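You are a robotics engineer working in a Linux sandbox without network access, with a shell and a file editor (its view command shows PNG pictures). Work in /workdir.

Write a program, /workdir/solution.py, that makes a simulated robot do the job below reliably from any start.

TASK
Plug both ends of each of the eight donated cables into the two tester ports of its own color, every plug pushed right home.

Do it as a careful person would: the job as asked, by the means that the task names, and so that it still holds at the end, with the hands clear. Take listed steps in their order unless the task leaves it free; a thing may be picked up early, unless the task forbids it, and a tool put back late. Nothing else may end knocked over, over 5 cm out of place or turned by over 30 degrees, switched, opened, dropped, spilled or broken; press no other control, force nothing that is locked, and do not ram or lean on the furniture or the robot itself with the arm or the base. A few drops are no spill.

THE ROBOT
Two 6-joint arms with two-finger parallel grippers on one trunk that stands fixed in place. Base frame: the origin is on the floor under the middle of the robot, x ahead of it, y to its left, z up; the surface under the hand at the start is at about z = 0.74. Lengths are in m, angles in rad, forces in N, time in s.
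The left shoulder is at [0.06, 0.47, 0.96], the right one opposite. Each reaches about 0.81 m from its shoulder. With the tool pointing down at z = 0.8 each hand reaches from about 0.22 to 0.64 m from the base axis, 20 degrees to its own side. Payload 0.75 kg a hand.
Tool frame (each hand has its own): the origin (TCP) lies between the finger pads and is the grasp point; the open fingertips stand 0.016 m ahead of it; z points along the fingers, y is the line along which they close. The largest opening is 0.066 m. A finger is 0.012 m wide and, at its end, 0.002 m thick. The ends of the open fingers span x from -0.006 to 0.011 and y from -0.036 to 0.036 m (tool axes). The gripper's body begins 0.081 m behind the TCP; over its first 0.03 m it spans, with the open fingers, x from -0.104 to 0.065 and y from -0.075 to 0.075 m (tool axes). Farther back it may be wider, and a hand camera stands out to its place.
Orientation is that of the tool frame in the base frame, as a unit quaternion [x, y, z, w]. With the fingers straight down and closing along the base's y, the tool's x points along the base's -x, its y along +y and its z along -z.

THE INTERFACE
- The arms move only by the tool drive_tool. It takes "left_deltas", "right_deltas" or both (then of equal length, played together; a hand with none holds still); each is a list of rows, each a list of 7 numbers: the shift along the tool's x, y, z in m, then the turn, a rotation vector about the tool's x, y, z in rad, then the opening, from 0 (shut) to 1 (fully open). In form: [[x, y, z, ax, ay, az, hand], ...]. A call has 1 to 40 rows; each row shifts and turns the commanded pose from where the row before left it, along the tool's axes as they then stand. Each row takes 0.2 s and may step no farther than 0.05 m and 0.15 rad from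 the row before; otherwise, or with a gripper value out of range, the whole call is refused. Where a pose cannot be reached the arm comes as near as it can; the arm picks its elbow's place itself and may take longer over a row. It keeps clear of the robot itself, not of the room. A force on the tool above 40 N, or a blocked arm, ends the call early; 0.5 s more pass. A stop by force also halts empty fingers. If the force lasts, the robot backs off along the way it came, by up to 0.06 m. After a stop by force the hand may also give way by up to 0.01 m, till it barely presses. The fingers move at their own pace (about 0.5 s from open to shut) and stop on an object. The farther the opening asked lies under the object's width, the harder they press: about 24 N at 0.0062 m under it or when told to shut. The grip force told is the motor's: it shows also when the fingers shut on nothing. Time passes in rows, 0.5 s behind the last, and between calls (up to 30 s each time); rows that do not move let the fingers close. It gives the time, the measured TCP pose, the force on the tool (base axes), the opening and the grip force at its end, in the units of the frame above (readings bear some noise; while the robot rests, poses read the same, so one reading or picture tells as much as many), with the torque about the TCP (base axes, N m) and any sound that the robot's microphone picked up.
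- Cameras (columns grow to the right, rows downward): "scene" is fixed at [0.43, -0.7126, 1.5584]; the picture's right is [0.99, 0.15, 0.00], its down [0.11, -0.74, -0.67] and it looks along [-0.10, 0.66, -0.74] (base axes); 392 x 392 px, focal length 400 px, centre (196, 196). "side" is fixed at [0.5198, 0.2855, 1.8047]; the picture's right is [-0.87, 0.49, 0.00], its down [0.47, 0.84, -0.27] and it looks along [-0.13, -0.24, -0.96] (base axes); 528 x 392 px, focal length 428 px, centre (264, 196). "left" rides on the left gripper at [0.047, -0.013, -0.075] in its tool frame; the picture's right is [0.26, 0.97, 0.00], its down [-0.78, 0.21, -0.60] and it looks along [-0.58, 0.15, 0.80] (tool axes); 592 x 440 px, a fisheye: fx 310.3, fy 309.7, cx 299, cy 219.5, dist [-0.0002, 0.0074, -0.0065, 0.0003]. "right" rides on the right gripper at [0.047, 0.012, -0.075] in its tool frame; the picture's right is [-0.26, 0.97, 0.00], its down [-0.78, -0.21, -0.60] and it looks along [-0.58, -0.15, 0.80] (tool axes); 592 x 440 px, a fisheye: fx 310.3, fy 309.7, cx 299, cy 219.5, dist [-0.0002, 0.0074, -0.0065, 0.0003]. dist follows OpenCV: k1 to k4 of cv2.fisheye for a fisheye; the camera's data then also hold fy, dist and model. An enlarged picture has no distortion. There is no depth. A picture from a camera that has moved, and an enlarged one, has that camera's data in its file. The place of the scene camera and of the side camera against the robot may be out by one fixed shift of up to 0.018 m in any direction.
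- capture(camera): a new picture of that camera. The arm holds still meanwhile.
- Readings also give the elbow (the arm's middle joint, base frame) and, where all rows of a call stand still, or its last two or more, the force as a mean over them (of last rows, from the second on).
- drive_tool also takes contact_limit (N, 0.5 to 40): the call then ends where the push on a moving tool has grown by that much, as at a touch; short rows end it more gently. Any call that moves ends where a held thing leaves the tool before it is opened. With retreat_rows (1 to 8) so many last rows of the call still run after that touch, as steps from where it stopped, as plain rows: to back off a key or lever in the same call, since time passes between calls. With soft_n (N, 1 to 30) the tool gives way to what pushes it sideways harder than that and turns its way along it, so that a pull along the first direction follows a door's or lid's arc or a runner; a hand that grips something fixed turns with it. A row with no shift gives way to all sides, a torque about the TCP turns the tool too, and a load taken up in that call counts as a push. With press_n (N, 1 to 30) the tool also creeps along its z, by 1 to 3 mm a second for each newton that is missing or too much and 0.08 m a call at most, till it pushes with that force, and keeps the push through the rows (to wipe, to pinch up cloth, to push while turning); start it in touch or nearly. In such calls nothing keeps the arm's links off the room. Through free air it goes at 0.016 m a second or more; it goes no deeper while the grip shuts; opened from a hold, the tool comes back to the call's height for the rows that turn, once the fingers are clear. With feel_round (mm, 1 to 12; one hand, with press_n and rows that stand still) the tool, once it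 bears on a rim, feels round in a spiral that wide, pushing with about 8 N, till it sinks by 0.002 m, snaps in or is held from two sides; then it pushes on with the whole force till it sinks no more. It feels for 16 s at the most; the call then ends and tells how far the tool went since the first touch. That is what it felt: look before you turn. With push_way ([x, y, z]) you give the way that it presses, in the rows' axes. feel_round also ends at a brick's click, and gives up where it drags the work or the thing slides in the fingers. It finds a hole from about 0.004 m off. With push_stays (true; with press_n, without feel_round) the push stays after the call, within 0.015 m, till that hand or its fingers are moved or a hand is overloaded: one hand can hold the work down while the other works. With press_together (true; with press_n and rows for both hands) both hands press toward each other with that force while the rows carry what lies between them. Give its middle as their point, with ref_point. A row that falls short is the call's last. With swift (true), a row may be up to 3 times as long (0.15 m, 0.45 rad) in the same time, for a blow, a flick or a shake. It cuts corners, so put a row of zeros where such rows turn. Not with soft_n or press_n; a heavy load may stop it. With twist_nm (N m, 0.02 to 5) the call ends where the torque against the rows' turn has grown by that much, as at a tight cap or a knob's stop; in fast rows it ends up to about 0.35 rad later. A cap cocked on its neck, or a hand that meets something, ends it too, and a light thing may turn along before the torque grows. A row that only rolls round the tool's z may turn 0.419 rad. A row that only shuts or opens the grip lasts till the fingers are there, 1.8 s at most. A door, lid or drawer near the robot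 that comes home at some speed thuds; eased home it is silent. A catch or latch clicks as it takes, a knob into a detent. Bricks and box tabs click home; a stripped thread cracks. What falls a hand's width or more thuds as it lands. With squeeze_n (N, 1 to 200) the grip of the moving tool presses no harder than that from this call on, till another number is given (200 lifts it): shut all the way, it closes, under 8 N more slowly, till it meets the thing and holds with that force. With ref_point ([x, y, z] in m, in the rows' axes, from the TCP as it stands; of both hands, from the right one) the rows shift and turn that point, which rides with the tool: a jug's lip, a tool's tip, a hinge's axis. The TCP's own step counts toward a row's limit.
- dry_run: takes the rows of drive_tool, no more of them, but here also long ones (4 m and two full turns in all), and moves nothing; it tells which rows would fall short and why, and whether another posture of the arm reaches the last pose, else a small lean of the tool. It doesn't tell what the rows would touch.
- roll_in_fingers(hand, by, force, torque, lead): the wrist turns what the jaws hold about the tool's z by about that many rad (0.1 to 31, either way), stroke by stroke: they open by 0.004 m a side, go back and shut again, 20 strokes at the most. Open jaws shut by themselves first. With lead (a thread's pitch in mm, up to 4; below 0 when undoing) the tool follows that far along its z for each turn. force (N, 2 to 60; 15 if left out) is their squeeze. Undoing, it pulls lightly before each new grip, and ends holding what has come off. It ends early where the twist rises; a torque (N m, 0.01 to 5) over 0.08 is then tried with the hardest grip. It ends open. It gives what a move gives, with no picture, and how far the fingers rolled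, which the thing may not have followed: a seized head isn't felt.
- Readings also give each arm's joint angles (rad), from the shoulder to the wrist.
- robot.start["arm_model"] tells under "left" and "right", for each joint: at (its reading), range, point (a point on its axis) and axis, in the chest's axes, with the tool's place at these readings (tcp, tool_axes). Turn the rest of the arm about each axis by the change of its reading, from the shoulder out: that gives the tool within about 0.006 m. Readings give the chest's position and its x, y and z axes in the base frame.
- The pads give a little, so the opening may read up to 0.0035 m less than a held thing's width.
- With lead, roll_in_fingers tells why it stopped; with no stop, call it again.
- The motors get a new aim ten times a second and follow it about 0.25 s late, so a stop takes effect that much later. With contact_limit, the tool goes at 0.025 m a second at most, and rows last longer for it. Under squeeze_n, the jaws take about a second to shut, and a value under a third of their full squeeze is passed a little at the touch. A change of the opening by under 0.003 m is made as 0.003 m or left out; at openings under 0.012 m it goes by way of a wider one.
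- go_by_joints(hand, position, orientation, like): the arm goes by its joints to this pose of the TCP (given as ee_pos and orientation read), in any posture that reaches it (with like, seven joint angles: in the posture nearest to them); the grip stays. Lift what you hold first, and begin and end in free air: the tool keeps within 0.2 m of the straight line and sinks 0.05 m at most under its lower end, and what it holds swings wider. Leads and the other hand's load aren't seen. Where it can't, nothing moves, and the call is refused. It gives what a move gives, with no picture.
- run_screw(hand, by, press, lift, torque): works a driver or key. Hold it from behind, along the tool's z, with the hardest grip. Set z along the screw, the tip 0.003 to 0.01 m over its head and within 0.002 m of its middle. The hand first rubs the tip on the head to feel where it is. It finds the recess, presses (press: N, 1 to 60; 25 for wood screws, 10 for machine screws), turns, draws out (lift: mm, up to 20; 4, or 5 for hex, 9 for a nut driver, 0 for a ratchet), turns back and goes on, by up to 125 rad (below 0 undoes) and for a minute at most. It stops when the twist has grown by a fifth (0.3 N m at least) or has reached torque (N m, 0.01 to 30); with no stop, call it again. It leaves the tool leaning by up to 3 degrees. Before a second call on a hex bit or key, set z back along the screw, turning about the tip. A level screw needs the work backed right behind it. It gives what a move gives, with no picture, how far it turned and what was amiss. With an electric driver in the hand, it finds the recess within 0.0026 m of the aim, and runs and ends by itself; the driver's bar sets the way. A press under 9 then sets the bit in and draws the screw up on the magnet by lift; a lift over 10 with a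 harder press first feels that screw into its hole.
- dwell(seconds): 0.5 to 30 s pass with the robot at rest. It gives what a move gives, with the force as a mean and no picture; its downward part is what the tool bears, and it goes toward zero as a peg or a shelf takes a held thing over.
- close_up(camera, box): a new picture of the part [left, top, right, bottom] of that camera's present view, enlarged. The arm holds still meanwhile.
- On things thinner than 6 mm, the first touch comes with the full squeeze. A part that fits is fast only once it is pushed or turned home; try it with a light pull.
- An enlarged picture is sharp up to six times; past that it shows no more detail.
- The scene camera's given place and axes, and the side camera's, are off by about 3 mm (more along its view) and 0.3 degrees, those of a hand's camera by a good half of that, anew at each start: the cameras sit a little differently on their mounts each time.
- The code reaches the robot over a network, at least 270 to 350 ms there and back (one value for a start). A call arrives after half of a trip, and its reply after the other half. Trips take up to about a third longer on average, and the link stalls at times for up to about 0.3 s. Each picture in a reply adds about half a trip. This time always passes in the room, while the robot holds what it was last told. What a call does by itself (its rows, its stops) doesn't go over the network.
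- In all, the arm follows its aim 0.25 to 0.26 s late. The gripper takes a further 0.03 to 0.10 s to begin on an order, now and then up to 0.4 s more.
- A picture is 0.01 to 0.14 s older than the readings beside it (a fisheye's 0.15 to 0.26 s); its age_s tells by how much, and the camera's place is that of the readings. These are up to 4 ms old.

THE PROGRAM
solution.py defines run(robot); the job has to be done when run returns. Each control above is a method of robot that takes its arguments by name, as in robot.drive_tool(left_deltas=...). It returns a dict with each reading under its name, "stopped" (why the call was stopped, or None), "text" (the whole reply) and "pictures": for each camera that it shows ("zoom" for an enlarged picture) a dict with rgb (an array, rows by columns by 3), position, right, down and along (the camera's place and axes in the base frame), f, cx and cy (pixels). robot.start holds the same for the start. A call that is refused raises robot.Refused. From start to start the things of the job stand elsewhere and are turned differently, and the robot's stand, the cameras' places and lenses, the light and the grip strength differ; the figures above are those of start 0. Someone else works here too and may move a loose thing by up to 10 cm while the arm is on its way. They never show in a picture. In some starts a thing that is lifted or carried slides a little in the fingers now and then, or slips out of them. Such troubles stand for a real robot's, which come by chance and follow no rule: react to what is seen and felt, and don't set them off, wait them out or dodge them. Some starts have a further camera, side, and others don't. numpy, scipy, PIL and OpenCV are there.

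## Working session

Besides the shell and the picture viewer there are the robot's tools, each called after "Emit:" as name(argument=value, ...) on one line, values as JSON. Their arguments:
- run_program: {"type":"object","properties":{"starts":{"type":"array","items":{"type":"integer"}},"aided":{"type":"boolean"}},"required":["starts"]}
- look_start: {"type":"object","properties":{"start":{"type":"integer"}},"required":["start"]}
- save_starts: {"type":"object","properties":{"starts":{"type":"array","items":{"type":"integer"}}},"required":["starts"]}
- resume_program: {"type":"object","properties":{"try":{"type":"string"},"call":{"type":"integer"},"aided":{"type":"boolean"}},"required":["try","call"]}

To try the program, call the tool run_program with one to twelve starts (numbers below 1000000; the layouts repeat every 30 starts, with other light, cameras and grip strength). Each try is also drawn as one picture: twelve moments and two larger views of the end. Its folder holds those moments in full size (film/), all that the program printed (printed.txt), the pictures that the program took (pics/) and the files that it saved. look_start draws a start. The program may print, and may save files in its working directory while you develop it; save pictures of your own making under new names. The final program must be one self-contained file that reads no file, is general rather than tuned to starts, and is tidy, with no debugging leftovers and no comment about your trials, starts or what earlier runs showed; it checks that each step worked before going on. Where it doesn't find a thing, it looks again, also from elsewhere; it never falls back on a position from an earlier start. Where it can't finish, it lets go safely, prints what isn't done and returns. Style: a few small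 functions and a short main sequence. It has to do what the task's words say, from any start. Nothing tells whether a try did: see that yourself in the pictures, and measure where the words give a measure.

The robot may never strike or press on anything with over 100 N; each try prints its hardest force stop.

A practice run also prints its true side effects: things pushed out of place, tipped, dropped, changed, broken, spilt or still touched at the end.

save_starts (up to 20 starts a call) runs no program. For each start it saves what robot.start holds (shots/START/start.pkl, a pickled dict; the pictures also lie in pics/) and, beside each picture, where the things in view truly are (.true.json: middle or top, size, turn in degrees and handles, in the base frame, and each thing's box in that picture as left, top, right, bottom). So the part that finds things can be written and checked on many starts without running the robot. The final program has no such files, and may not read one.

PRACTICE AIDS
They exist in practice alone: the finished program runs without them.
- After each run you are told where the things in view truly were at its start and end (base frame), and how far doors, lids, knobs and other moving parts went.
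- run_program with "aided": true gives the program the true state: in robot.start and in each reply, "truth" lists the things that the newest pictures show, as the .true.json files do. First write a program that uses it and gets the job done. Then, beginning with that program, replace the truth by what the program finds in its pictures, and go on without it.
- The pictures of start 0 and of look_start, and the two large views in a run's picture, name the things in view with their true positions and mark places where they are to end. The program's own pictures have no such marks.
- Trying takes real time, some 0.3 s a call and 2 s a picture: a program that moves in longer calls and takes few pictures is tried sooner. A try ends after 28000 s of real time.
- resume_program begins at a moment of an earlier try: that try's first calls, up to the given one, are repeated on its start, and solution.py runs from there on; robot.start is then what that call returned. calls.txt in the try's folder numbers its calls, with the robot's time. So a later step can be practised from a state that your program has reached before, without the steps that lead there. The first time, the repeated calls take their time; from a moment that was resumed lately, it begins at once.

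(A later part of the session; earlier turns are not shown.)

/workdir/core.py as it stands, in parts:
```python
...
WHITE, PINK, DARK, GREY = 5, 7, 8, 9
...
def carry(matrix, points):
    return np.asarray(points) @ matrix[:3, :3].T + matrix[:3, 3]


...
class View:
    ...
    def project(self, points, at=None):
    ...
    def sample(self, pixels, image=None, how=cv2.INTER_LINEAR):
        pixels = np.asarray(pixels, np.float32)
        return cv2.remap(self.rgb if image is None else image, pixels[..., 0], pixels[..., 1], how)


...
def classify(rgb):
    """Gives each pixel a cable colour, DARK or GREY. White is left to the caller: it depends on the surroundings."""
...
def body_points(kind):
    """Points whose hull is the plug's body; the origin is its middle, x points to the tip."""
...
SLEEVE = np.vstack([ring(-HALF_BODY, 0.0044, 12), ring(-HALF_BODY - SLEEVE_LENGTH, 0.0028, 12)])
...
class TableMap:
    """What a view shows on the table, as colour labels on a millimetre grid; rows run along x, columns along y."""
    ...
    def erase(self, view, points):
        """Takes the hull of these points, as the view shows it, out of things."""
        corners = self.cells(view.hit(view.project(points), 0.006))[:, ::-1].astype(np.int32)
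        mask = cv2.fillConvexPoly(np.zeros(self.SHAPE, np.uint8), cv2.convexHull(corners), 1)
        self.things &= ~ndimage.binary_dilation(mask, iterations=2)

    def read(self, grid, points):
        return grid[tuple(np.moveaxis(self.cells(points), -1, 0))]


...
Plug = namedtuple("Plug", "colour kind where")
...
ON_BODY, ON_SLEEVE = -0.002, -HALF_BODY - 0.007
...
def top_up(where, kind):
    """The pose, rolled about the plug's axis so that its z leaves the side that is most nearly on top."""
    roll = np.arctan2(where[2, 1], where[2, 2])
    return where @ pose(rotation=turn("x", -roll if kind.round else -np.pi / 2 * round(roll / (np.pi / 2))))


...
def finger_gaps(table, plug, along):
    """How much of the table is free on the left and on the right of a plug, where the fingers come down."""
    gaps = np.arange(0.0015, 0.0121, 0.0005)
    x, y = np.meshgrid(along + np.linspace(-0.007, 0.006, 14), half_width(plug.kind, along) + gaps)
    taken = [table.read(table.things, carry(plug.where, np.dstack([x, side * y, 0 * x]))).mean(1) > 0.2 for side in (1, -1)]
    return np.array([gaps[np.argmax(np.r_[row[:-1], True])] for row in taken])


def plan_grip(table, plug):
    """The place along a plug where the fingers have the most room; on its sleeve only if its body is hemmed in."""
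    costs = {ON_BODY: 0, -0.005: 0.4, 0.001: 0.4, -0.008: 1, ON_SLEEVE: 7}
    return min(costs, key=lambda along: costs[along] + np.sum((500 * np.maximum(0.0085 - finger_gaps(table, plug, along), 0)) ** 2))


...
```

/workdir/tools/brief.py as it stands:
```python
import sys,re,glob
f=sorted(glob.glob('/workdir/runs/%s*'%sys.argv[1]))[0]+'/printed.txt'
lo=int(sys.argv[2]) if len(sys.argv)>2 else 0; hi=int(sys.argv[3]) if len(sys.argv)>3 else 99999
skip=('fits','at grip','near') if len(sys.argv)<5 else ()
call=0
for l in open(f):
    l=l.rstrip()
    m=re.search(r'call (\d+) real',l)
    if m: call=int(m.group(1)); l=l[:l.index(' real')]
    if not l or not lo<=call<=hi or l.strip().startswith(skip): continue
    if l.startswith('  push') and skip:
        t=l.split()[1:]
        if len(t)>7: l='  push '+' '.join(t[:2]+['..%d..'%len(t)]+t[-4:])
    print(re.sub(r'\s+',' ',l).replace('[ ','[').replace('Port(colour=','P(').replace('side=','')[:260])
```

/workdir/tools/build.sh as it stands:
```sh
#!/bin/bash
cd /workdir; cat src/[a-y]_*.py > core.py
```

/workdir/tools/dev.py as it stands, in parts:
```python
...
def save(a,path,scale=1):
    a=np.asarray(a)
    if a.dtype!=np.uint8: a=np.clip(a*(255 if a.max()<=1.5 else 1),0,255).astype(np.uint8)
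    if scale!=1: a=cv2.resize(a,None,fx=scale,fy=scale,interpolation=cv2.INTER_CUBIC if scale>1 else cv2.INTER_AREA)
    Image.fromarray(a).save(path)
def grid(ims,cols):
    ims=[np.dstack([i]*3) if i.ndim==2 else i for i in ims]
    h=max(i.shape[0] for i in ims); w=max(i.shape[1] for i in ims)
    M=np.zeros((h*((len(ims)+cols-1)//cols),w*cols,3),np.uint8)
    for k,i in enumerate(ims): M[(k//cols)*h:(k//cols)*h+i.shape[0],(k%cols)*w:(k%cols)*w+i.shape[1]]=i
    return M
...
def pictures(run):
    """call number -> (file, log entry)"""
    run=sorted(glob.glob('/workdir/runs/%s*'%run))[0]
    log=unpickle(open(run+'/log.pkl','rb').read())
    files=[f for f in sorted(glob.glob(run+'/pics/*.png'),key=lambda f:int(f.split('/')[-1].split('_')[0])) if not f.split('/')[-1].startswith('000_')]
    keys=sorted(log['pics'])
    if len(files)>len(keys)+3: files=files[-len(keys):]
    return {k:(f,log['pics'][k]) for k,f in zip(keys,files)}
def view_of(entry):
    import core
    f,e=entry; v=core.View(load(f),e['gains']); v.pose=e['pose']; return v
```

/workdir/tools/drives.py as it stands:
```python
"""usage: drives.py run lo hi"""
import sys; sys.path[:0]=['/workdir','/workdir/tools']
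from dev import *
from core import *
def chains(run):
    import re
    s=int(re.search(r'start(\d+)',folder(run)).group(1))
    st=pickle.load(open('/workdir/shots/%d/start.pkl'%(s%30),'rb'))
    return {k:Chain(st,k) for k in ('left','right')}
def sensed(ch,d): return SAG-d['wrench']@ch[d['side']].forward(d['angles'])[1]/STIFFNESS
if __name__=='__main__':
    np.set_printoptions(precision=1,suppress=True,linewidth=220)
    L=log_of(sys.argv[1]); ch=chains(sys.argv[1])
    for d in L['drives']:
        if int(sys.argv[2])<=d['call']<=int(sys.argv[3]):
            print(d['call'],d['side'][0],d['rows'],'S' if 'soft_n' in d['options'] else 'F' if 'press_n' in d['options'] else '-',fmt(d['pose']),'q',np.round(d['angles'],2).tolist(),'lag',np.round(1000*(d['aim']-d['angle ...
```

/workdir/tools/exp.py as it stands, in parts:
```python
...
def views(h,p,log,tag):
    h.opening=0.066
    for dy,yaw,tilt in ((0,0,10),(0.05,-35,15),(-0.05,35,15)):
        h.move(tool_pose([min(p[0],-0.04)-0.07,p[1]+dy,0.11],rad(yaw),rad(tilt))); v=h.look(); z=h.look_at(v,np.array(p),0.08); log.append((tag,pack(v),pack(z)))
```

```bash
cd /workdir && python3 tools/drives.py 027_start36 835 892 | cut -c1-330 | sed 's/ q \[[^]]*\]//' | cut -c1-190; python3 tools/brief.py 027_start36 0 830 | grep push | sed 's/.*\.\.//' | tr '\n' ';'
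```

```text
835 r 2 S [-37.9 -70.4  63.9 167.5  15.2 176.3] lag [-8  4 -5 -6 -5 -6] sensed [ -1  -5 -12  -1 -25  -1] F [-8. -6.  3.] w13.4 
836 r 2 S [-35.9 -70.4  64.4 167.5  15.3 176.2] lag [-10   7  -7  -2  -4 -14] sensed [ -4  -7 -14  -2 -29  -5] F [-9. -6.  3.] w13.4 
837 r 2 S [-35.  -70.5  64.3 167.5  15.1 176.2] lag [-10   8  -9  -5  -6 -13] sensed [ -2  -3 -14  -3 -32  -8] F [-10.  -8.   5.] w13.4 
838 r 3 S [-34.2 -70.4  64.  167.7  15.  176.5] lag [-14   6  -7  -8 -14  -9] sensed [-10   0  -7  -7 -22 -11] F [-7. -3.  5.] w13.4 
839 r 3 S [-33.7 -70.6  63.8 167.7  15.1 177. ] lag [-18   5  -9 -13 -17   2] sensed [-19  -6 -19  -8 -41  -8] F [-14.  -7.   4.] w13.4 
840 r 3 S [-31.6 -70.5  64.1 167.5  15.3 176.9] lag [-22   3  -9 -18 -17  10] sensed [-21  -9 -15  -7 -32  -2] F [-10.  -4.   2.] w13.4 
841 r 2 S [-30.8 -70.6  63.5 167.6  15.4 176.9] lag [-20   6 -15 -11  -9   5] sensed [-15  -6 -18  -5 -39   3] F [-13.  -8.   4.] w13.4 
842 r 3 S [-29.  -70.6  63.7 167.7  15.3 176.7] lag [-23   3 -10 -12 -17   3] sensed [-22 -10 -20  -8 -40  -2] F [-13.  -6.   2.] w13.4 
843 r 2 S [-28.5 -70.5  63.8 167.7  15.1 176.6] lag [-23   5 -12 -11 -17  -1] sensed [-21  -7 -20  -8 -41  -6] F [-14.  -7.   4.] w13.4 
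844 r 3 S [-28.2 -70.4  63.7 167.5  15.1 176.6] lag [-29   4 -15 -15 -19   1] sensed [-30 -10 -24 -11 -50  -6] F [-16.  -7.   3.] w13.4 
845 r 3 S [-27.9 -70.4  63.7 167.5  15.1 176.6] lag [-36   3 -18 -18 -23   1] sensed [-29 -10 -26 -11 -55  -3] F [-18.  -8.   4.] w13.4 
846 r 3 S [-27.5 -70.2  63.9 167.5  15.1 176.6] lag [-43   2 -19 -21 -29   1] sensed [-43 -10 -29 -17 -62 -10] F [-20.  -8.   5.] w13.4 
847 r 3 S [-27.  -70.1  63.8 167.5  15.1 176.6] lag [-50   0 -20 -23 -33   1] sensed [-47 -10 -27 -19 -61  -5] F [-19.  -6.   5.] w13.4 
848 r 3 S [-27.1 -70.   63.6 167.5  15.3 176.6] lag [-58   0 -25 -22 -33  -3] sensed [-51 -10 -33 -16 -70   1] F [-23.  -9.   6.] w13.4 
849 r 4 S [-26.8 -70.   63.6 167.5  15.1 176.6] lag [-66  -2 -25 -27 -41  -1] sensed [-64 -11 -40 -22 -84  -5] F [-29. -10.   6.] w13.4 
850 r 3 S [-26.  -70.2  63.6 167.4  15.3 176.7] lag [-72  -3 -29 -31 -42   3] sensed [-70 -10 -31 -22 -72  -2] F [-24.  -5.   6.] w13.4 
851 r 3 S [-22.7 -70.2  63.7 167.4  16.  176.6] lag [-76  -5 -30 -19 -33  -6] sensed [-63 -15 -33 -22 -70  -1] F [-23.  -6.   4.] w13.6 
852 r 3 S [-20.5 -70.2  63.6 167.1  16.  176.4] lag [-66   1 -38 -15 -13 -10] sensed [-56 -15 -36 -19 -71  -1] F [-24.  -9.   3.] w13.6 
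853 r 2 S [-19.3 -70.2  63.8 167.4  15.5 176.5] lag [-63   2 -35 -16 -18  -9] sensed [-56 -13 -37 -19 -75  -4] F [-26. -10.   5.] w13.6 
854 r 2 S [-19.  -70.1  63.7 167.6  15.2 176.7] lag [-65   1 -33 -22 -27  -4] sensed [-62 -16 -43 -22 -86  -5] F [-29. -11.   4.] w13.6 
855 r 3 S [-18.8 -70.1  63.7 167.6  15.1 176.7] lag [-72  -1 -32 -28 -37   1] sensed [-74 -14 -44 -25 -91  -4] F [-32. -11.   6.] w13.6 
856 r 3 S [-18.2 -70.   63.7 167.5  15.  176.6] lag [-79  -4 -31 -32 -46   1] sensed [-72 -14 -42 -25 -90  -2] F [-30. -10.   6.] w13.6 
857 r 3 S [-18.1 -69.9  63.7 167.6  15.1 176.7] lag [-85  -5 -33 -35 -50   4] sensed [-76 -10 -35 -26 -83  -4] F [-27.  -6.   7.] w13.6 
858 r 3 S [-17.8 -69.9  63.6 167.5  14.9 176.7] lag [-92  -7 -33 -45 -58  11] sensed [-89 -12 -39 -31 -92  -5] F [-30.  -7.   7.] w13.6 
859 r 3 S [-16.2 -69.8  63.6 167.4  15.4 176.4] lag [-99  -9 -35 -39 -57   1] sensed [-94 -16 -41 -32 -91  -3] F [-30.  -5.   5.] w13.6 
860 r 2 S [-16.  -69.8  63.5 167.4  15.5 176.4] lag [-101   -5  -43  -34  -49   -7] sensed [ -89  -17  -48  -31 -104   -3] F [-34. -10.   6.] w13.6 
861 r 3 S [-15.7 -70.3  63.5 167.4  15.5 176.7] lag [0 0 0 0 0 0] sensed [ 8  6  8  1  7 -3] F [ 1. -1.  5.] w13.6 stopped in row 3 (right hand): the force on the to
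862 r 3 - [-17.1 -67.1  63.9 167.2  15.8 177.1] lag [-6  0 -1  1  6  1] sensed [-8 -3  6 -2 11  2] F [2. 3. 0.] w22.6 
863 r 5 - [-22.7 -72.5 103.9 167.5  15.9 177.2] lag [  0 -15 -10   8  -1  -5] sensed [  5 -15  -2   2   2   2] F [ 2.  1. -4.] w22.6 
864 r 5 - [-100.5  -43.6  142.5  179.9   15.7 -179.9] lag [ -1 -13 -12   7   8  -6] sensed [ -1 -14  -2  -2   7   4] F [ 2.  2. -4.] w66.0 
867 r 4 - [ -69.7  -68.3  100.5 -179.9   24.7 -179.9] lag [ -2   8  12 -14  -9  16] sensed [-3  3  8  4  6  1] F [1. 2. 4.] w50.0 
870 r 5 - [-46.3 -67.5  57.3 179.9  25.3 179.7] lag [-1  5  9  6 -2 -9] sensed [-1 -1  4  4  1  5] F [1. 1. 2.] w24.0 
871 r 6 S [-38.4 -67.1  57.7 179.9  25.1 179.6] lag [ -5   4  -5   6   3 -12] sensed [  6  -7 -12  -6 -26  -4] F [-7. -7.  2.] w24.0 
872 r 5 S [-39.4 -67.9  59.1 180.   25.  180. ] lag [ -5   8  -7   5   1 -10] sensed [ -2  -8 -12  -8 -22  -2] F [-7. -6.  2.] w24.0 
873 r 5 S [ -39.1  -67.3   57.7 -180.    25.1 -179.9] lag [ -6   7  -8   8   4 -12] sensed [  2  -5  -7  -3 -18  -2] F [-5. -4.  3.] w24.0 
874 r 3 - [ -38.9  -68.    57.1 -179.8   25.  -180. ] lag [ -5   5  -6   7  -1 -11] sensed [ -3  -3  -8  -5 -18  -4] F [-6. -4.  3.] w5.1 
875 r 2 S [ -39.   -68.    57.1 -179.8   25.   179.9] lag [ -6   3  -7  11   2 -17] sensed [ -3  -3  -7  -5 -16  -6] F [-6. -4.  3.] w5.1 
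876 r 2 S [ -38.9  -67.9   57.2 -179.8   24.8  179.9] lag [ -8   5 -12   8   1 -18] sensed [  7  -5 -13  -6 -30  -6] F [-8. -8.  4.] w5.1 
877 r 3 S [ -38.8  -67.8   57.2 -179.8   24.5 -180. ] lag [-16   2 -10  -6  -6  -6] sensed [  0  -9 -19 -10 -37  -4] F [-11.  -9.   3.] w5.1 
878 r 3 S [ -38.8  -67.9   57.2 -179.8   24.5 -180. ] lag [-24   1 -12 -13  -9  -2] sensed [-20  -9 -21 -18 -37  -4] F [-14.  -8.   3.] w5.1 
879 r 3 S [ -38.8  -67.7   57.1 -179.7   24.5 -179.9] lag [-33  -3 -11 -19 -16   0] sensed [-29  -7 -21 -17 -38   4] F [-16.  -7.   5.] w5.1 
880 r 3 S [ -38.7  -67.5   57.1 -180.    24.5  179.8] lag [-41  -4 -13 -26 -17   0] sensed [-34  -9 -20 -22 -36  -4] F [-15.  -5.   4.] w5.1 
881 r 3 S [ -38.6  -67.5   57.2 -180.    24.6  179.8] lag [-50  -5 -16 -29 -18  -3] sensed [-56  -7 -15 -26 -23  -5] F [-15.  -1.   4.] w5.1 
882 r 3 S [ -38.5  -67.4   57.2 -179.8   24.6  179.9] lag [-59  -8 -17 -32 -23  -2] sensed [-52 -14 -28 -32 -41  -7] F [-20.  -6.   2.] w5.1 
883 r 3 S [ -38.5  -67.2   57.2 -180.    24.6  179.7] lag [-68  -9 -19 -37 -25  -6] sensed [-71  -8 -19 -33 -28  -8] F [-19.  -1.   4.] w5.1 
884 r 3 S [-38.2 -67.1  57.2 179.9  24.6 179.7] lag [-76 -10 -22 -43 -25  -3] sensed [-71 -12 -21 -35 -29  -7] F [-19.  -1.   2.] w5.1 
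885 r 3 S [-38.1 -67.1  57.1 180.   24.7 179.9] lag [-84 -11 -26 -42 -24  -6] sensed [-80 -14 -29 -41 -42  -9] F [-24.  -3.   3.] w5.1 
886 r 3 S [-37.7 -67.   57.  180.   24.9 180. ] lag [-93 -12 -29 -42 -23  -8] sensed [-90 -14 -28 -44 -37  -7] F [-24.  -2.   3.] w4.9 
887 r 3 S [ -37.6  -67.    56.9 -179.9   24.9 -179.9] lag [-100  -13  -32  -41  -25   -9] sensed [-93 -18 -37 -47 -49  -1] F [-29.  -5.   2.] w4.9 
888 r 3 S [ -37.5  -66.9   56.8 -180.    24.8 -179.8] lag [-108  -14  -35  -48  -25   -3] sensed [-94 -24 -44 -51 -57  -4] F [-31.  -7.   0.] w4.9 
889 r 3 S [ -37.   -67.3   56.7 -180.    24.8 -179.8] lag [-115  -16  -38  -52  -25   -1] sensed [-101  -25  -44  -56  -57   -7] F [-32.  -5.   0.] w4.9 
890 r 2 S [ -38.9  -67.3   56.7 -180.    24.4  179.8] lag [0 0 0 0 0 0] sensed [-5 -3 -3 -5 -7 -6] F [-4. -2.  2.] w5.1 stopped in row 2 (right hand): the force on the to
891 r 3 - [ -39.4  -67.1   56.7 -180.    24.3  179.7] lag [-1  0  1 -3 -2  0] sensed [-6 -8 -5 -4 -7 -1] F [-3. -1. -0.] w18.0 
892 r 5 - [-47.1 -67.2 102.1 179.8  24.5 179.9] lag [  2 -13 -13   4  10   3] sensed [ -1 -18  -9  -7  -4  -4] F [-1. -0. -5.] w18.0 
 5.8,0.5,0.0@11/26 6.0,0.5,0.0@13/31 8.6,0.6,0.1@15/23 SNAP; 2.2,1.1,-0.7@8/18 3.3,0.9,-1.0@10/19 6.0,0.9,-0.6@10/17 SNAP; 8.7,0.1,-0.3@9/22 10.7,0.6,0.1@11/19 13.4,0.6,0.1@11/17 SNAP; 9.5,0.4,0.4@14/27 10.0,0.4,0.3@16/31 14.3,0.3,0.3@18/22 SNAP; 9.9,0.5,0.1@17/26 12.4,0.5,0.3@19/23 14.0,0.6,0.3@17/22 SNAP; 9.7,0.4,0.1@13/24 11.8,0.7,0.1@14/19 13.3,0.5,-0.2@13/24 SNAP; 6.0,0.2,-0.9@18/32 6.7,0.3,-0.6@19/36 12.8,0.1,2.4@21/25 SNAP; 5.2,0.2,0.1@7/20 6.1,0.2,0.1@9/21 9.2,0.3,0.1@10/18 SNAP; 8.4,0.7,-0.5@17/26 9.0,0.4,-0.3@17/30 10.6,0.6,-0.4@18/30 SNAP; 6.8,0.2,-0.5@9/16 8.6,0.4,-0.6@11/18 10.8,0.3,-0.6@10/23 SNAP; 5.4,1.0,0.3@15/24 8.4,0.5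,0.6@17/21 10.0,0.7,0.6@15/25 SNAP; 5.5,1.5,-0.1@17/17 5.7,1.5,-0.1@19/20 9.5,0.9,0.2@21/19 SNAP; 3.2,0.3,-0.5@8/16 3.6,0.2,-0.5@10/20 5.8,-0.0,-0.4@11/18 SNAP; 2.3,0.7,-0.1@9/20 3.4,0.6,0.1@11/18 4.9,0.5,-0.0@12/20 SNAP;
```

```bash
cd /workdir && for s in 35 37 41 45; do echo == $s; python3 tools/brief.py 027_start$s 0 300 | grep -e survey -e ' to ' -e SETB -e '^ inspect' -e insert -e 'width' -e 'blue t' | sed 's/ yel.*//; s/ ora.*//' | cut -c1-120 | head -28; done; python3 tools/maps.py 027_start41 0-260 100 480 5;  cp v/a.png v/b.png; python3 tools/maps.py 027_start35 0-160 100 480 5; python3 -c "
from PIL import Image
a,b=Image.open('v/a.png'),Image.open('v/b.png'); c=Image.new('RGB',(max(a.width,b.width),a.height+b.height)); c.paste(a,(0,0)); c.paste(b,(0,a.height)); c.save('v/a.png')"
```

```text
== 35
 survey 2 red(-69 208 -22) red(-44 246 -22) blu(-124 279 37) blu(-158 310 37)
 inspect network [-159.9 309.8 6.9 0. 0. 38.7] share 0.81
 to [-225. 320. 0.] left tilt 0 skew 0
 width 13.9 of 15.0 along -8.0 gaps [7. 12.]
 survey 2 red(-119 230 -29) red(-91 281 -22) blu(-134 284 37) blu(-218 331 52)
 inspect network [-135.9 283.7 6.9 0. 0. 40.1] share 0.90
 to [-215. 290. 0.] left tilt 7 skew 0
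 width 13.9 of 15.0 along -2.0 gaps [12. 12.]
 survey 2 red(-120 266 -29) red(-139 234 -15) blu(-196 308 37) blu(-224 320 59)
 inspect USB-A [-121.2 267.5 5.4 0. 0. -32.1] share 0.94
 insert P(0, 1) left effort 26 tilt 14 roll 0
 width 15.7 of 17.0 along -2.0 gaps [12. 12.]
 survey 2 red(-126 217 -52)
 inspect USB-C [-125.9 218.8 5.1 0. -0. -52.1] share 0.94
 insert P(0, -1) left effort 26 tilt 20 roll 0
 width 12.8 of 14.0 along -2.0 gaps [12. 12.]
blue t=222 call 136
 survey 3 blu(-183 312 45) blu(-198 321 52)
 inspect network [-185.6 311.6 6.9 -0. 0. 45.2] share 0.69
 to [-185. 170. 0.] left tilt 0 skew 0
 SETBACK the fingers met something
blue t=253 call 152
 survey 6 blu(-199 318 45)
 inspect network [-200.1 318.5 6.9 -0. 0. 44.6] share 0.94
 inspect network [-200.1 318.8 6.9 0. 0. 44.8] share 0.83
 to [-135. 250. 0.] left tilt 0 skew 0
 width 12.2 of 15.0 along -21.0 gaps [12. 8.]
blue t=316 call 184
== 37
 survey 2 red(-104 242 -7) red(-116 197 -7) blu(-91 281 0) blu(-96 327 0)
 inspect network [-93.6 282.1 6.9 -0. 0. -1.2] share 0.95
 to [-215. 280. 0.] left tilt 7 skew 0
 width 13.8 of 15.0 along -2.0 gaps [12. 12.]
 survey 2 red(-103 242 -7) red(-116 197 -7) blu(-205 277 -7) blu(-182 332 -7)
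 inspect network [-183.9 332.5 6.9 -0. 0. -11.3] share 0.94
 to [-215. 330. 0.] left tilt 0 skew 0
 width 13.8 of 15.0 along -2.0 gaps [12. 12.]
 survey 2 red(-103 242 -7) red(-117 197 -7) blu(-205 276 -7) blu(-211 330 0)
 inspect USB-A [-104.9 242.2 5.4 0. -0. -7.9] share 0.94
 insert P(0, 1) left effort 26 tilt 20 roll 0
 width 15.8 of 17.0 along -2.0 gaps [12. 12.]
 survey 2 red(-103 191 -52) blu(-204 347 29)
 inspect USB-C [-103.8 193.4 5.8 5.6 -1.1 -50.7] share 0.88
 insert P(0, -1) left effort 26 tilt 20 roll 0
 width 12.8 of 14.0 along -2.0 gaps [12. 12.]
blue t=213 call 132
 survey 6 blu(-202 346 29)
 inspect small jack [-43.4 197.7 6.1 -0. -0. 2. ] share 0.91
 to [-215. 200. 0.] left tilt 22 skew 0
 width 11.0 of 12.2 along -2.0 gaps [12. 12.]
blue t=264 call 157
 survey 3 blu(-217 359 15) blu(-203 346 29)
 inspect network [-204.9 345.2 7.1 -0.4 0.3 28.2] share 0.83
 to [-205. 170. 0.] left tilt 0 skew 0
 SETBACK the fingers met something
blue t=293 call 173
 survey 2 blu(-200 338 22) blu(-215 361 15)
== 41
 survey 2 red(-139 258 -7) red(-151 213 -7) blu(-42 316 -7)
 inspect network [-45. 316.6 6.9 0. -0. -7. ] share 0.94
 to [-215. 320. 0.] left tilt 14 skew 0
 width 13.8 of 15.0 along -2.0 gaps [12. 12.]
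 survey 2 red(-159 243 15) red(-151 219 7) blu(-120 283 15) blu(-179 339 29)
 inspect network [-123.5 283.3 6.9 -0. 0. 18.4] share 0.94
 to [-215. 270. 0.] left tilt 7 skew 0
 width 13.8 of 15.0 along -2.0 gaps [12. 12.]
 survey 2 red(-159 243 15) red(-151 219 7) blu(-210 272 0) blu(-196 336 0)
 inspect USB-A [-160.4 243.7 5.4 0. 0. 17.1] share 0.94
 insert P(0, 1) left effort 26 tilt 14 roll 0
 width 15.9 of 17.0 along -2.0 gaps [12. 10.]
 survey 4 red(-79 188 -45) blu(-195 351 7)
 inspect USB-C [-80.4 188.5 5.1 0. -0. -49.3] share 0.94
 insert P(0, -1) left effort 26 tilt 20 roll 0
 width 12.7 of 14.0 along -2.0 gaps [12. 11.]
blue t=228 call 142
 survey 3 blu(-194 349 0) blu(-174 335 15)
 inspect network [-176.4 335.5 6.9 0. 0. 15.3] share 0.86
 to [-175. 180. 0.] left tilt 0 skew 0
 SETBACK the fingers met something
blue t=256 call 157
 survey 3 blu(-194 349 0) blu(-173 334 15)
 inspect network [-176.4 335.5 6.9 0. 0. 15.9] share 0.92
 to [-175. 180. 0.] left tilt 0 skew 0
 SETBACK the fingers met something
blue t=285 call 175
 survey 3 blu(-194 349 0) blu(-173 334 15)
== 45
 survey 2 red(-143 186 -7) red(-154 142 -7) blu(-115 295 -7) blu(-113 340 -7)
 inspect network [-118.8 295.7 6.9 -0. 0. -10.9] share 0.95
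 to [-215. 300. 0.] left tilt 7 skew 0
 width 13.8 of 15.0 along -2.0 gaps [12. 12.]
 survey 2 red(-143 186 -7) red(-155 143 -7) blu(-194 291 -22) blu(-167 347 -15)
 inspect network [-169.3 346.9 6.9 -0. 0. -18.9] share 0.94
 to [-215. 350. 0.] left tilt 0 skew 0
 width 13.8 of 15.0 along -2.0 gaps [12. 12.]
 survey 2 red(-143 186 -7) red(-155 143 -7) blu(-199 291 -7) blu(-212 349 0)
 inspect USB-A [-144.9 187.2 5.4 -0. -0. -5. ] share 0.94
 insert P(0, 1) left effort 26 tilt 20 roll 0
 width 15.8 of 17.0 along -2.0 gaps [12. 11.5]
 survey 2 red(-153 133 -82) blu(-201 323 15) blu(-213 349 0)
 inspect USB-C [-153.2 135.4 5.1 0. -0. -78.5] share 0.94
 insert P(0, -1) left effort 26 tilt 20 roll 0
 width 12.7 of 14.0 along -2.0 gaps [12. 12.]
blue t=223 call 140
 survey 3 blu(-219 366 15) blu(-210 350 29)
 survey 2
 inspect small jack [-47.5 147.9 6.1 0. -0. 18.8] share 0.90
 to [-135. 60. 0.] left tilt 22 skew 0
 width 10.9 of 12.2 along -2.0 gaps [12. 12.]
 survey 2
 inspect small jack [-88.6 176.6 6.1 -0. -0. 9.4] share 0.90
 insert P(2, 1) left effort 28 tilt 29 roll 0
 width 10.8 of 12.2 along -2.0 gaps [12. 12.]
 press width 5.3 tilt 25 [0.5 -0.4 0.1 0.1 0. -0.1]
 survey 2
15
11
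```

View /workdir/v/a.png

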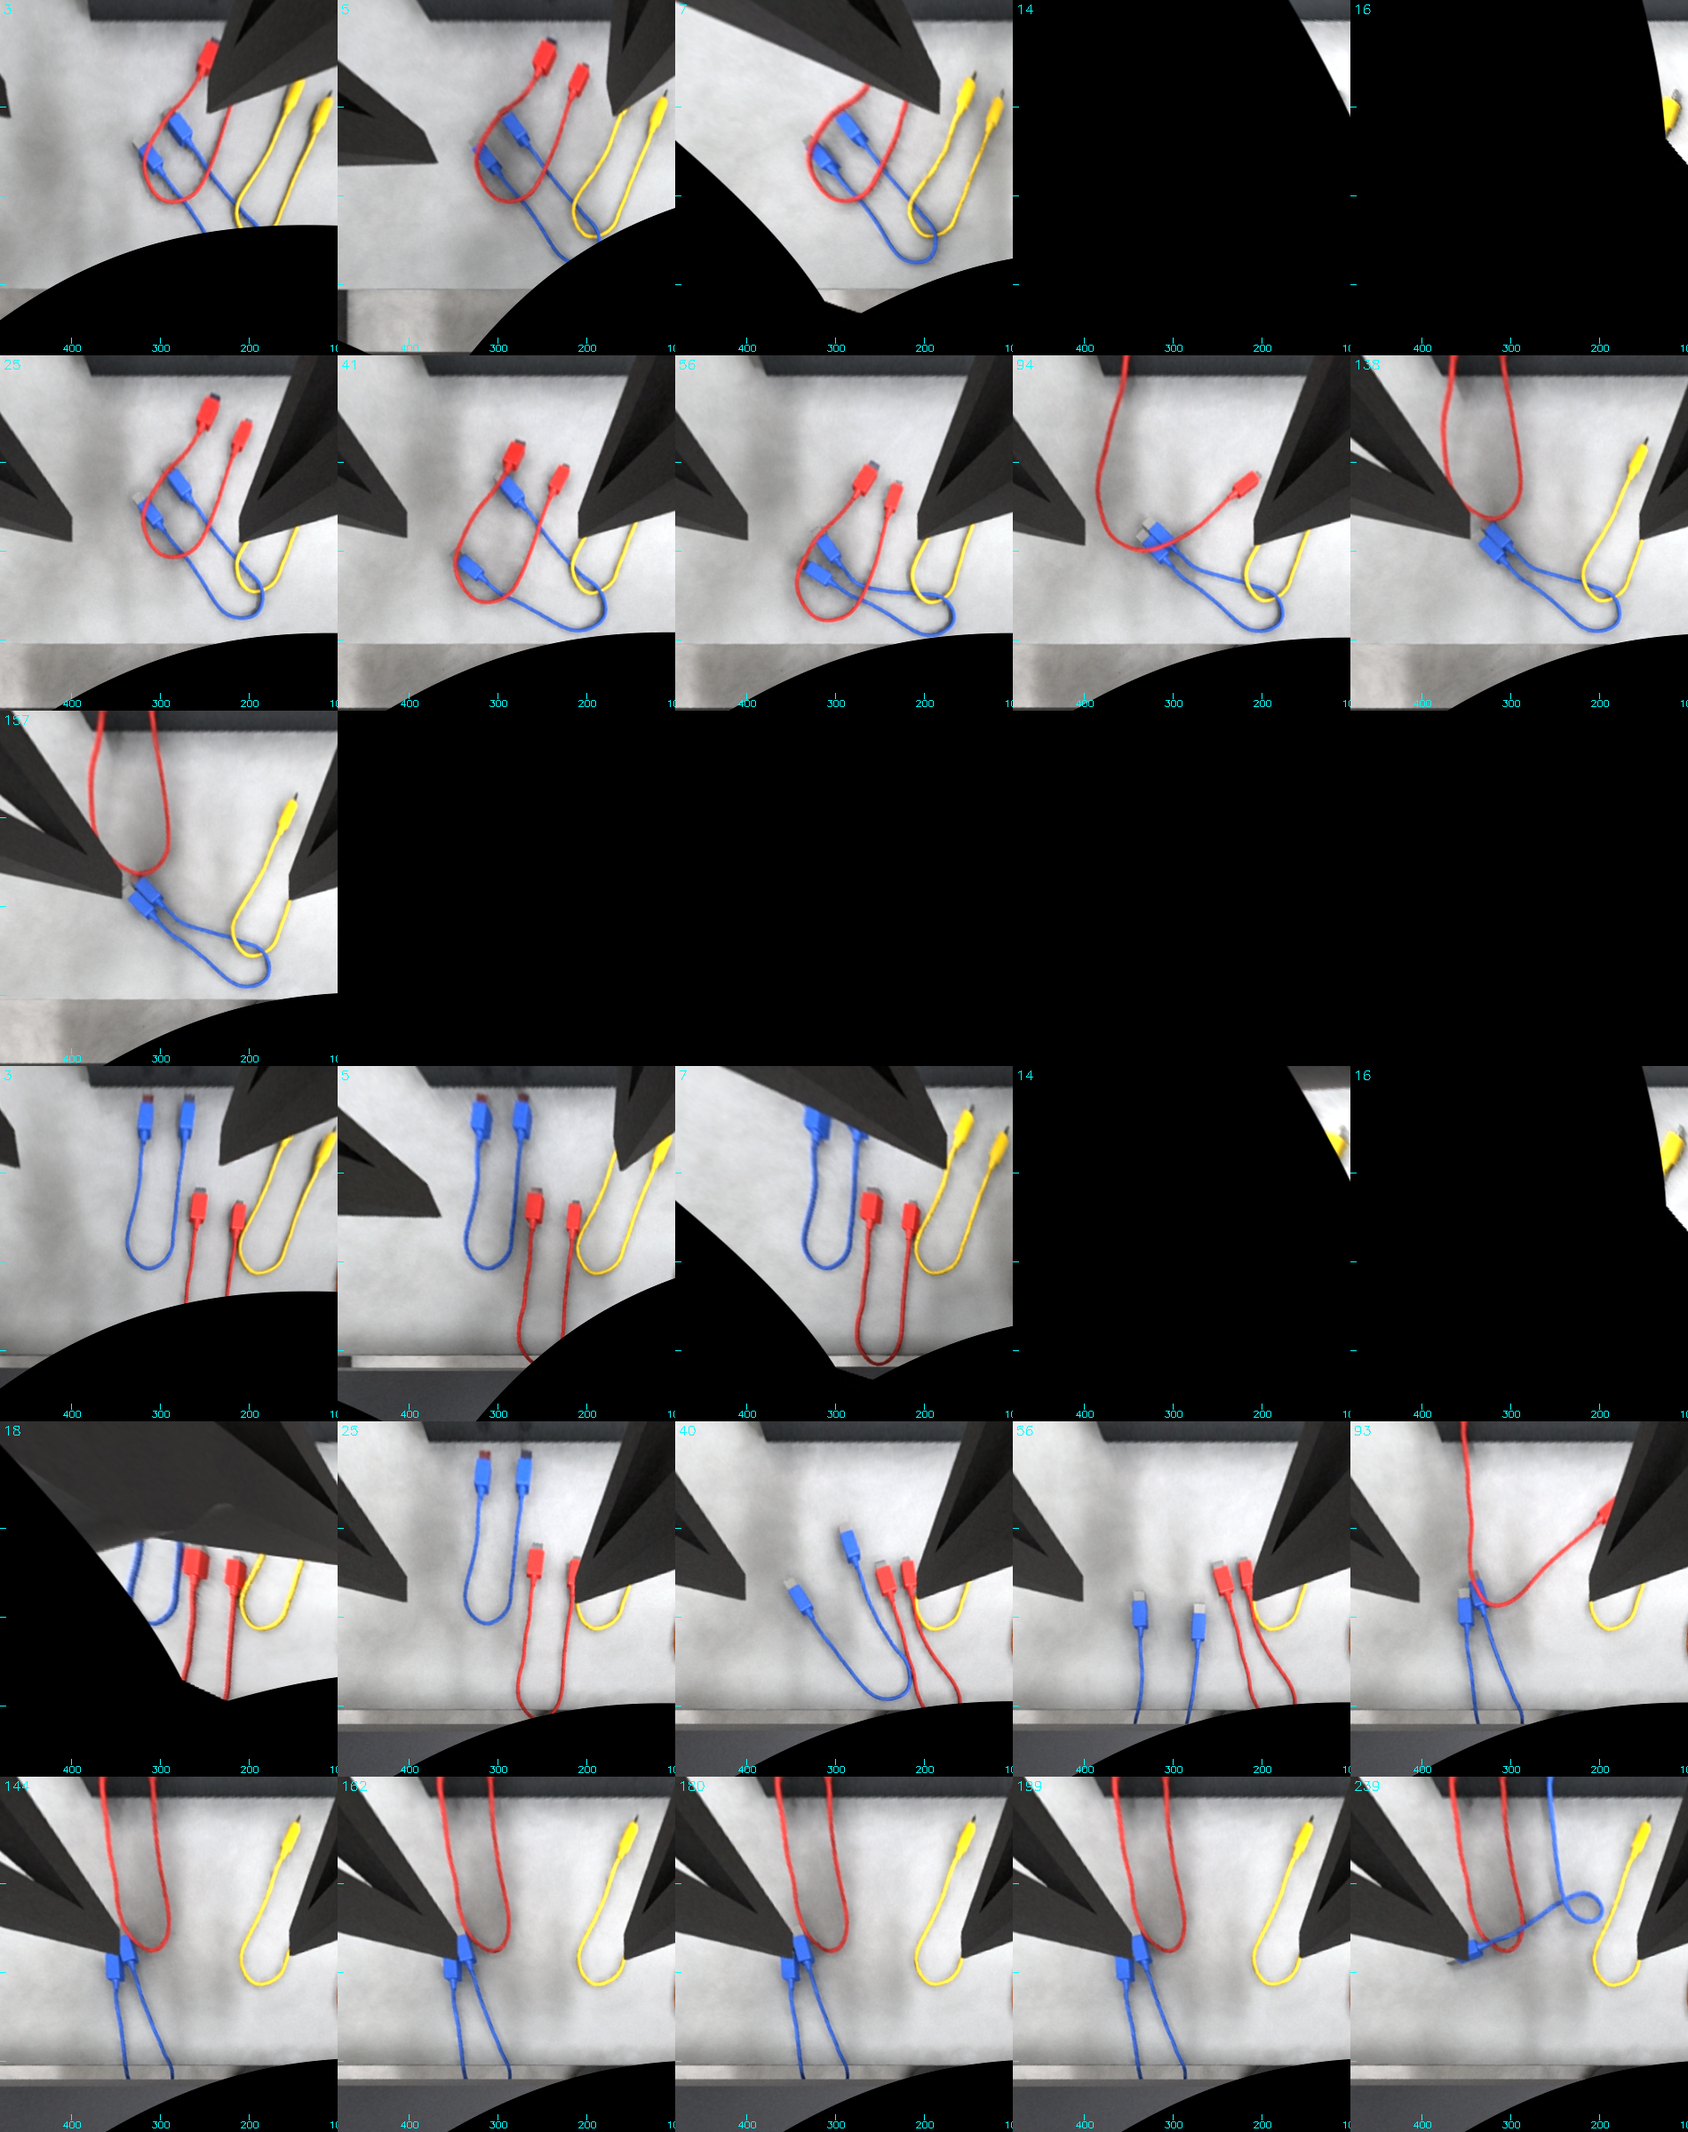

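```bash
cd /workdir && bash tools/build.sh; cat > tools/t_gap2.py <<'EOF'
"""usage: t_gap2.py run:call ... ; call = a look of inspect"""
import sys; sys.path[:0]=['/workdir','/workdir/tools']
from dev import *
from core import *
ims=[]
for a in sys.argv[1:]:
    run,c=a.split(':'); P=pictures(run); c=int(c)
    z=min(k for k in P if k>=c and 'draw' in P[k][1]); l=max(k for k in P if k<z)
    v=view_of(P[l]); kind,where,_=P[z][1]['draw'][0]
    t=TableMap(v)
    for part in (body_points(kind),SLEEVE): t.erase(v,carry(where,part))
    plug=Plug(1,kind,top_up(where,kind))
    print(a,l,z,[(al,np.round(1000*finger_gaps(t,plug,al))) for al in (0.001,-0.002,-0.008,ON_SLEEVE)],plan_grip(t,plug))
    x,y=np.meshgrid(np.arange(40,-50,-.25)/1000,np.arange(45,-45,-.25)/1000,indexing='ij'); pts=carry(where,np.dstack([x,y,0*x]))
    im=(np.clip(v.sample(v.project(pts)),0,1)*255).astype(np.uint8); th=t.read(t.things,pts)
    ims+=[im,(th*255).astype(np.uint8)]
    zz=np.array(Image.open(P[z][0]).convert('RGB')); ims.append(cv2.resize(zz,(360,360)))
save(grid(ims,6),'v/a.png')
EOF
python3 tools/t_gap2.py 027_start41:148 027_start35:142 027_start37:163 027_start45:294; python3 tools/brief.py 027_start41 142 240 full | cut -c1-150 | grep -v -e port -e fits; python3 tools/drives.py 027_start41 150 157 | cut -c1-250
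```

```text
027_start41:148 150 151 [(0.001, array([4., 5.])), (-0.002, array([4., 6.])), (-0.008, array([ 2., 11.])), (-0.021, array([ 6., 12.]))] -0.005
027_start35:142 144 145 [(0.001, array([ 2., 12.])), (-0.002, array([ 2., 12.])), (-0.008, array([ 2., 12.])), (-0.021, array([ 4., 12.]))] -0.002
027_start37:163 165 166 [(0.001, array([ 4., 12.])), (-0.002, array([ 4., 12.])), (-0.008, array([ 3., 12.])), (-0.021, array([ 8., 12.]))] -0.002
027_start45:294 296 297 [(0.001, array([ 3., 12.])), (-0.002, array([ 4., 12.])), (-0.008, array([ 4., 12.])), (-0.021, array([12., 12.]))] -0.002
blue t=228 call 142
 survey 3 blu(-194 349 0) blu(-174 335 15) yel(-46 151 -22) ora(-95 69 -15) ora(-109 25 -15)
 spread
 inspect network [-176.4 335.5 6.9 0. 0. 15.3] share 0.86
 to [-175. 180. 0.] left tilt 0 skew 0
 at grip [0.3 0.4 -9.2 -0. 0.3 -0. ] stopped in row 5 (left hand): the force on the tool changed by as much as was asked; the commanded pose now lies 
 SETBACK the fingers met something
blue t=256 call 157
 survey 3 blu(-194 349 0) blu(-173 334 15) yel(-46 151 -22) ora(-95 69 -15) ora(-109 25 -15)
 spread
 inspect network [-176.4 335.5 6.9 0. 0. 15.9] share 0.92
 to [-175. 180. 0.] left tilt 0 skew 0
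 at grip [-1. -0.3 -9.8 0.3 -0.2 -0.3] stopped in row 5 (left hand): the force on the tool changed by as much as was asked; the commanded pose now lie
 SETBACK the fingers met something
blue t=285 call 175
 survey 3 blu(-194 349 0) blu(-173 334 15) yel(-46 152 -22) ora(-95 69 -15)
 spread
 inspect network [-176.8 334.8 6.9 0. 0. 16.1] share 0.91
 to [-175. 180. 0.] left tilt 0 skew 0
 at grip [-0.5 0.1 -9.9 0.2 -0. -0.2] stopped in row 5 (left hand): the force on the tool changed by as much as was asked; the commanded pose now lies
 SETBACK the fingers met something
blue t=316 call 194
 survey 3 blu(-194 353 0) blu(-174 334 15) yel(-46 151 -22) ora(-94 68 -15)
 inspect network [-196.1 352.7 6.9 0. 0. 3.3] share 0.94
 insert P(1, 1) left effort 32 tilt 14 roll 0
 at grip [0. -0.2 -0.5 -0.1 0. 0.8] None
 width 13.8 of 15.0 along -2.0 gaps [12. 12.]
 measure [0.6 1.1 -0. -0. 0.1 0. ] share 0.38
 measure [0.3 0.1 -0.1 -0. 0.4 0. ] share 0.38
 near [-2. 0.2 -0.5]
 push 0.1,0.7,-0.0@0/7 2.0,-0.3,0.4@0/8 3.0,0.1,0.1@0/8 3.5,-0.2,0.1@0/11 4.7,-0.4,0.2@2/8 6.3,-0.2,0.2@2/10 6.8,-0.1,0.2@2/14 7.3,-0.3,-0.0@4/15 7.9,
blue t=381 call 237
 survey 2 blu(-178 351 105) yel(-46 152 -22) ora(-95 69 -15) ora(-109 25 -15)
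 inspect network [-179.2 345.8 6.9 -0. 0. 106.9] share 0.93
 insert P(1, -1) left effort 26 tilt 25 roll 0
 at grip [-0. 0. 0.2 -0.2 0. 0.1] None
 width 13.8 of 15.0 along -2.0 gaps [12. 12.]
 measure [0.2 0.9 -0. -0. 0.2 -0. ] share 0.34
 measure [0.5 0.5 1.4 -0. 3.9 -0. ] share 0.42
 near [-1.7 0.1 -0.8]
 near [-1.9 0.3 0.1]
 push 0.1,-0.1,0.5@0/8 1.9,0.7,0.1@0/8 3.3,-0.3,0.9@0/11 4.0,-0.1,0.8@0/13 5.1,-0.1,0.6@1/15 5.8,-0.2,0.6@1/12 5.9,-0.2,0.5@3/16 8.7,0.1,0.6@5/14 8.7,
152 l 5 - [-179.9  333.6   49.1  179.9   -0.2 -164.8] q [0.54, 0.24, 2.31, 0.03, 0.59, 0.78] lag [ -4  10   8  -2 -10  -2] sensed [-2 -1  5 -2  4 -3] F [ 1. -2.  3.] w19.7 
153 l 6 S [-179.3  334.    40.2  180.    -0.  -164.6] q [0.54, 0.27, 2.31, 0.03, 0.55, 0.78] lag [ -8  11   7   5  -6 -11] sensed [-5  0  7 -4  6 -3] F [ 1. -3.  3.] w19.7 
154 l 7 S [-178.   334.5   38.6 -179.9   -0.  -164.8] q [0.53, 0.27, 2.31, 0.03, 0.55, 0.77] lag [-7  9  7  2 -3 -6] sensed [ 1 -2  5 -1  5 -3] F [ 1. -1.  2.] w19.7 
155 l 5 S [-178.6  334.7   29.6  180.    -0.3 -164.7] q [0.53, 0.3, 2.31, 0.03, 0.52, 0.77] lag [0 0 0 0 0 0] sensed [-3 -7 -4 -1 -6 -1] F [-2.  0.  0.] w19.7 stopped in row 5 (left hand): the force on the too
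156 l 3 - [-178.4  334.4   29.7 -179.9   -0.2 -164.6] q [0.53, 0.3, 2.31, 0.04, 0.52, 0.77] lag [ 0  1 -1 -1  3 -2] sensed [ 3 -4  3  1  3 -1] F [ 2. -0.  1.] w28.6 
157 l 6 - [-178.5  335.   103.3 -179.6    0.3 -164.6] q [0.53, 0.08, 2.28, 0.03, 0.77, 0.78] lag [ -1  -4 -15   3   4  -3] sensed [  7 -13  -5   4   1   1] F [ 1.  2. -5.] w28.6 
```

View /workdir/v/a.png

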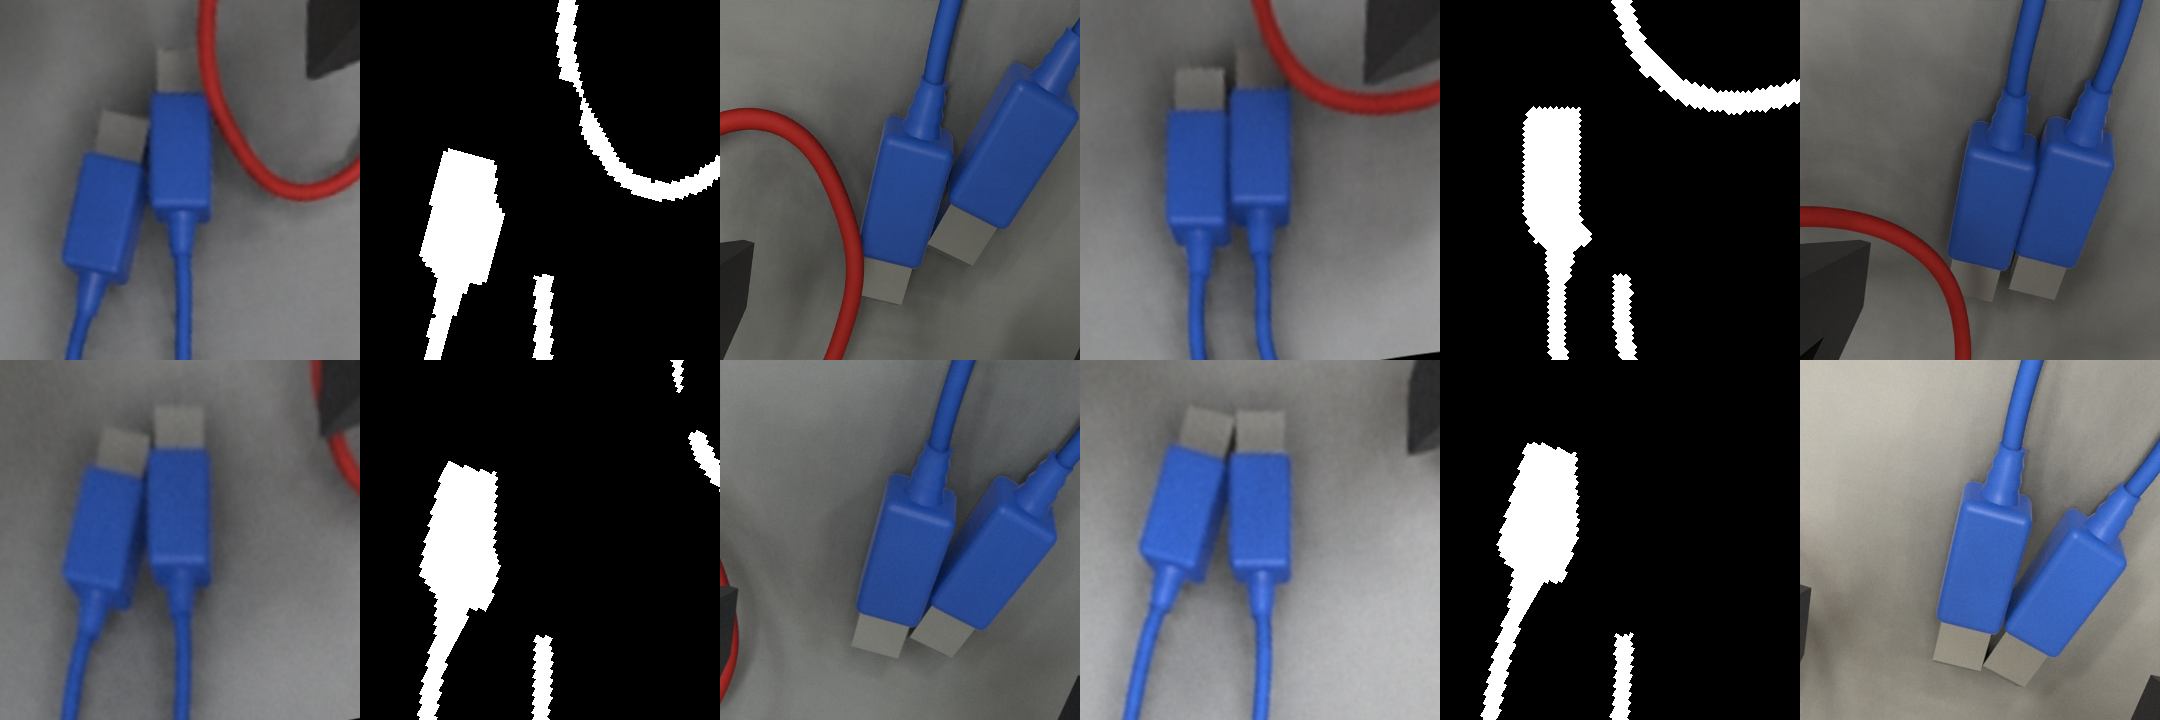

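```bash
cd /workdir && cp -r src src_v3 && cat > tools/t_spot.py <<'EOF'
"""Collect label maps of survey views with the pose of the plug inspected next."""
import sys,re; sys.path[:0]=['/workdir','/workdir/tools']
from dev import *
from core import *
import zlib
out=[]
for d in sorted(glob.glob('/workdir/runs/027*')):
    run=d.split('/')[-1]; P=pictures(run); views=[]
    cols=[]
    for k,(f,e) in P.items():
        if k<22: continue
        if e['kind']=='look' and abs(e['tool'][2,3]-0.19)<0.015: views.append(k)
        elif e['kind']=='look_at' and abs(e['args'][1]-0.036)<1e-6 and 'draw' in e and views:
            kind,where,_=e['draw'][0]; z=view_of((f,e))
            lab=classify(z.sample(z.project(carry(where,np.dstack([np.linspace(-.008,.008,9)[None],np.zeros((1,9)),np.zeros((1,9))])))))
            c=np.bincount(lab.ravel()).argmax(); c=WHITE if c>=8 else c
            ts=[]
            for v in views[-6:]:
                t=TableMap(view_of(P[v])); ts.append((v,P[v][1]['tool'][:3,3],zlib.compress(t.labels.tobytes(),1)))
            out.append((run,k,c,where,ts)); views=[]
        elif e['kind']=='look_at': views=[]
    print(run,len(out),flush=True)
pickle.dump(out,open('/workdir/v/spot.pkl','wb'))
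EOF
time python3 tools/t_spot.py
```

```text
027_start31 28
027_start34 57
027_start35 84
027_start36 121
027_start37 159
027_start39 187
027_start40 213
027_start41 243
027_start42 283
027_start43 315
027_start44 357
027_start45 384
real	2m18.018s
user	2m14.670s
sys	0m5.057s
```

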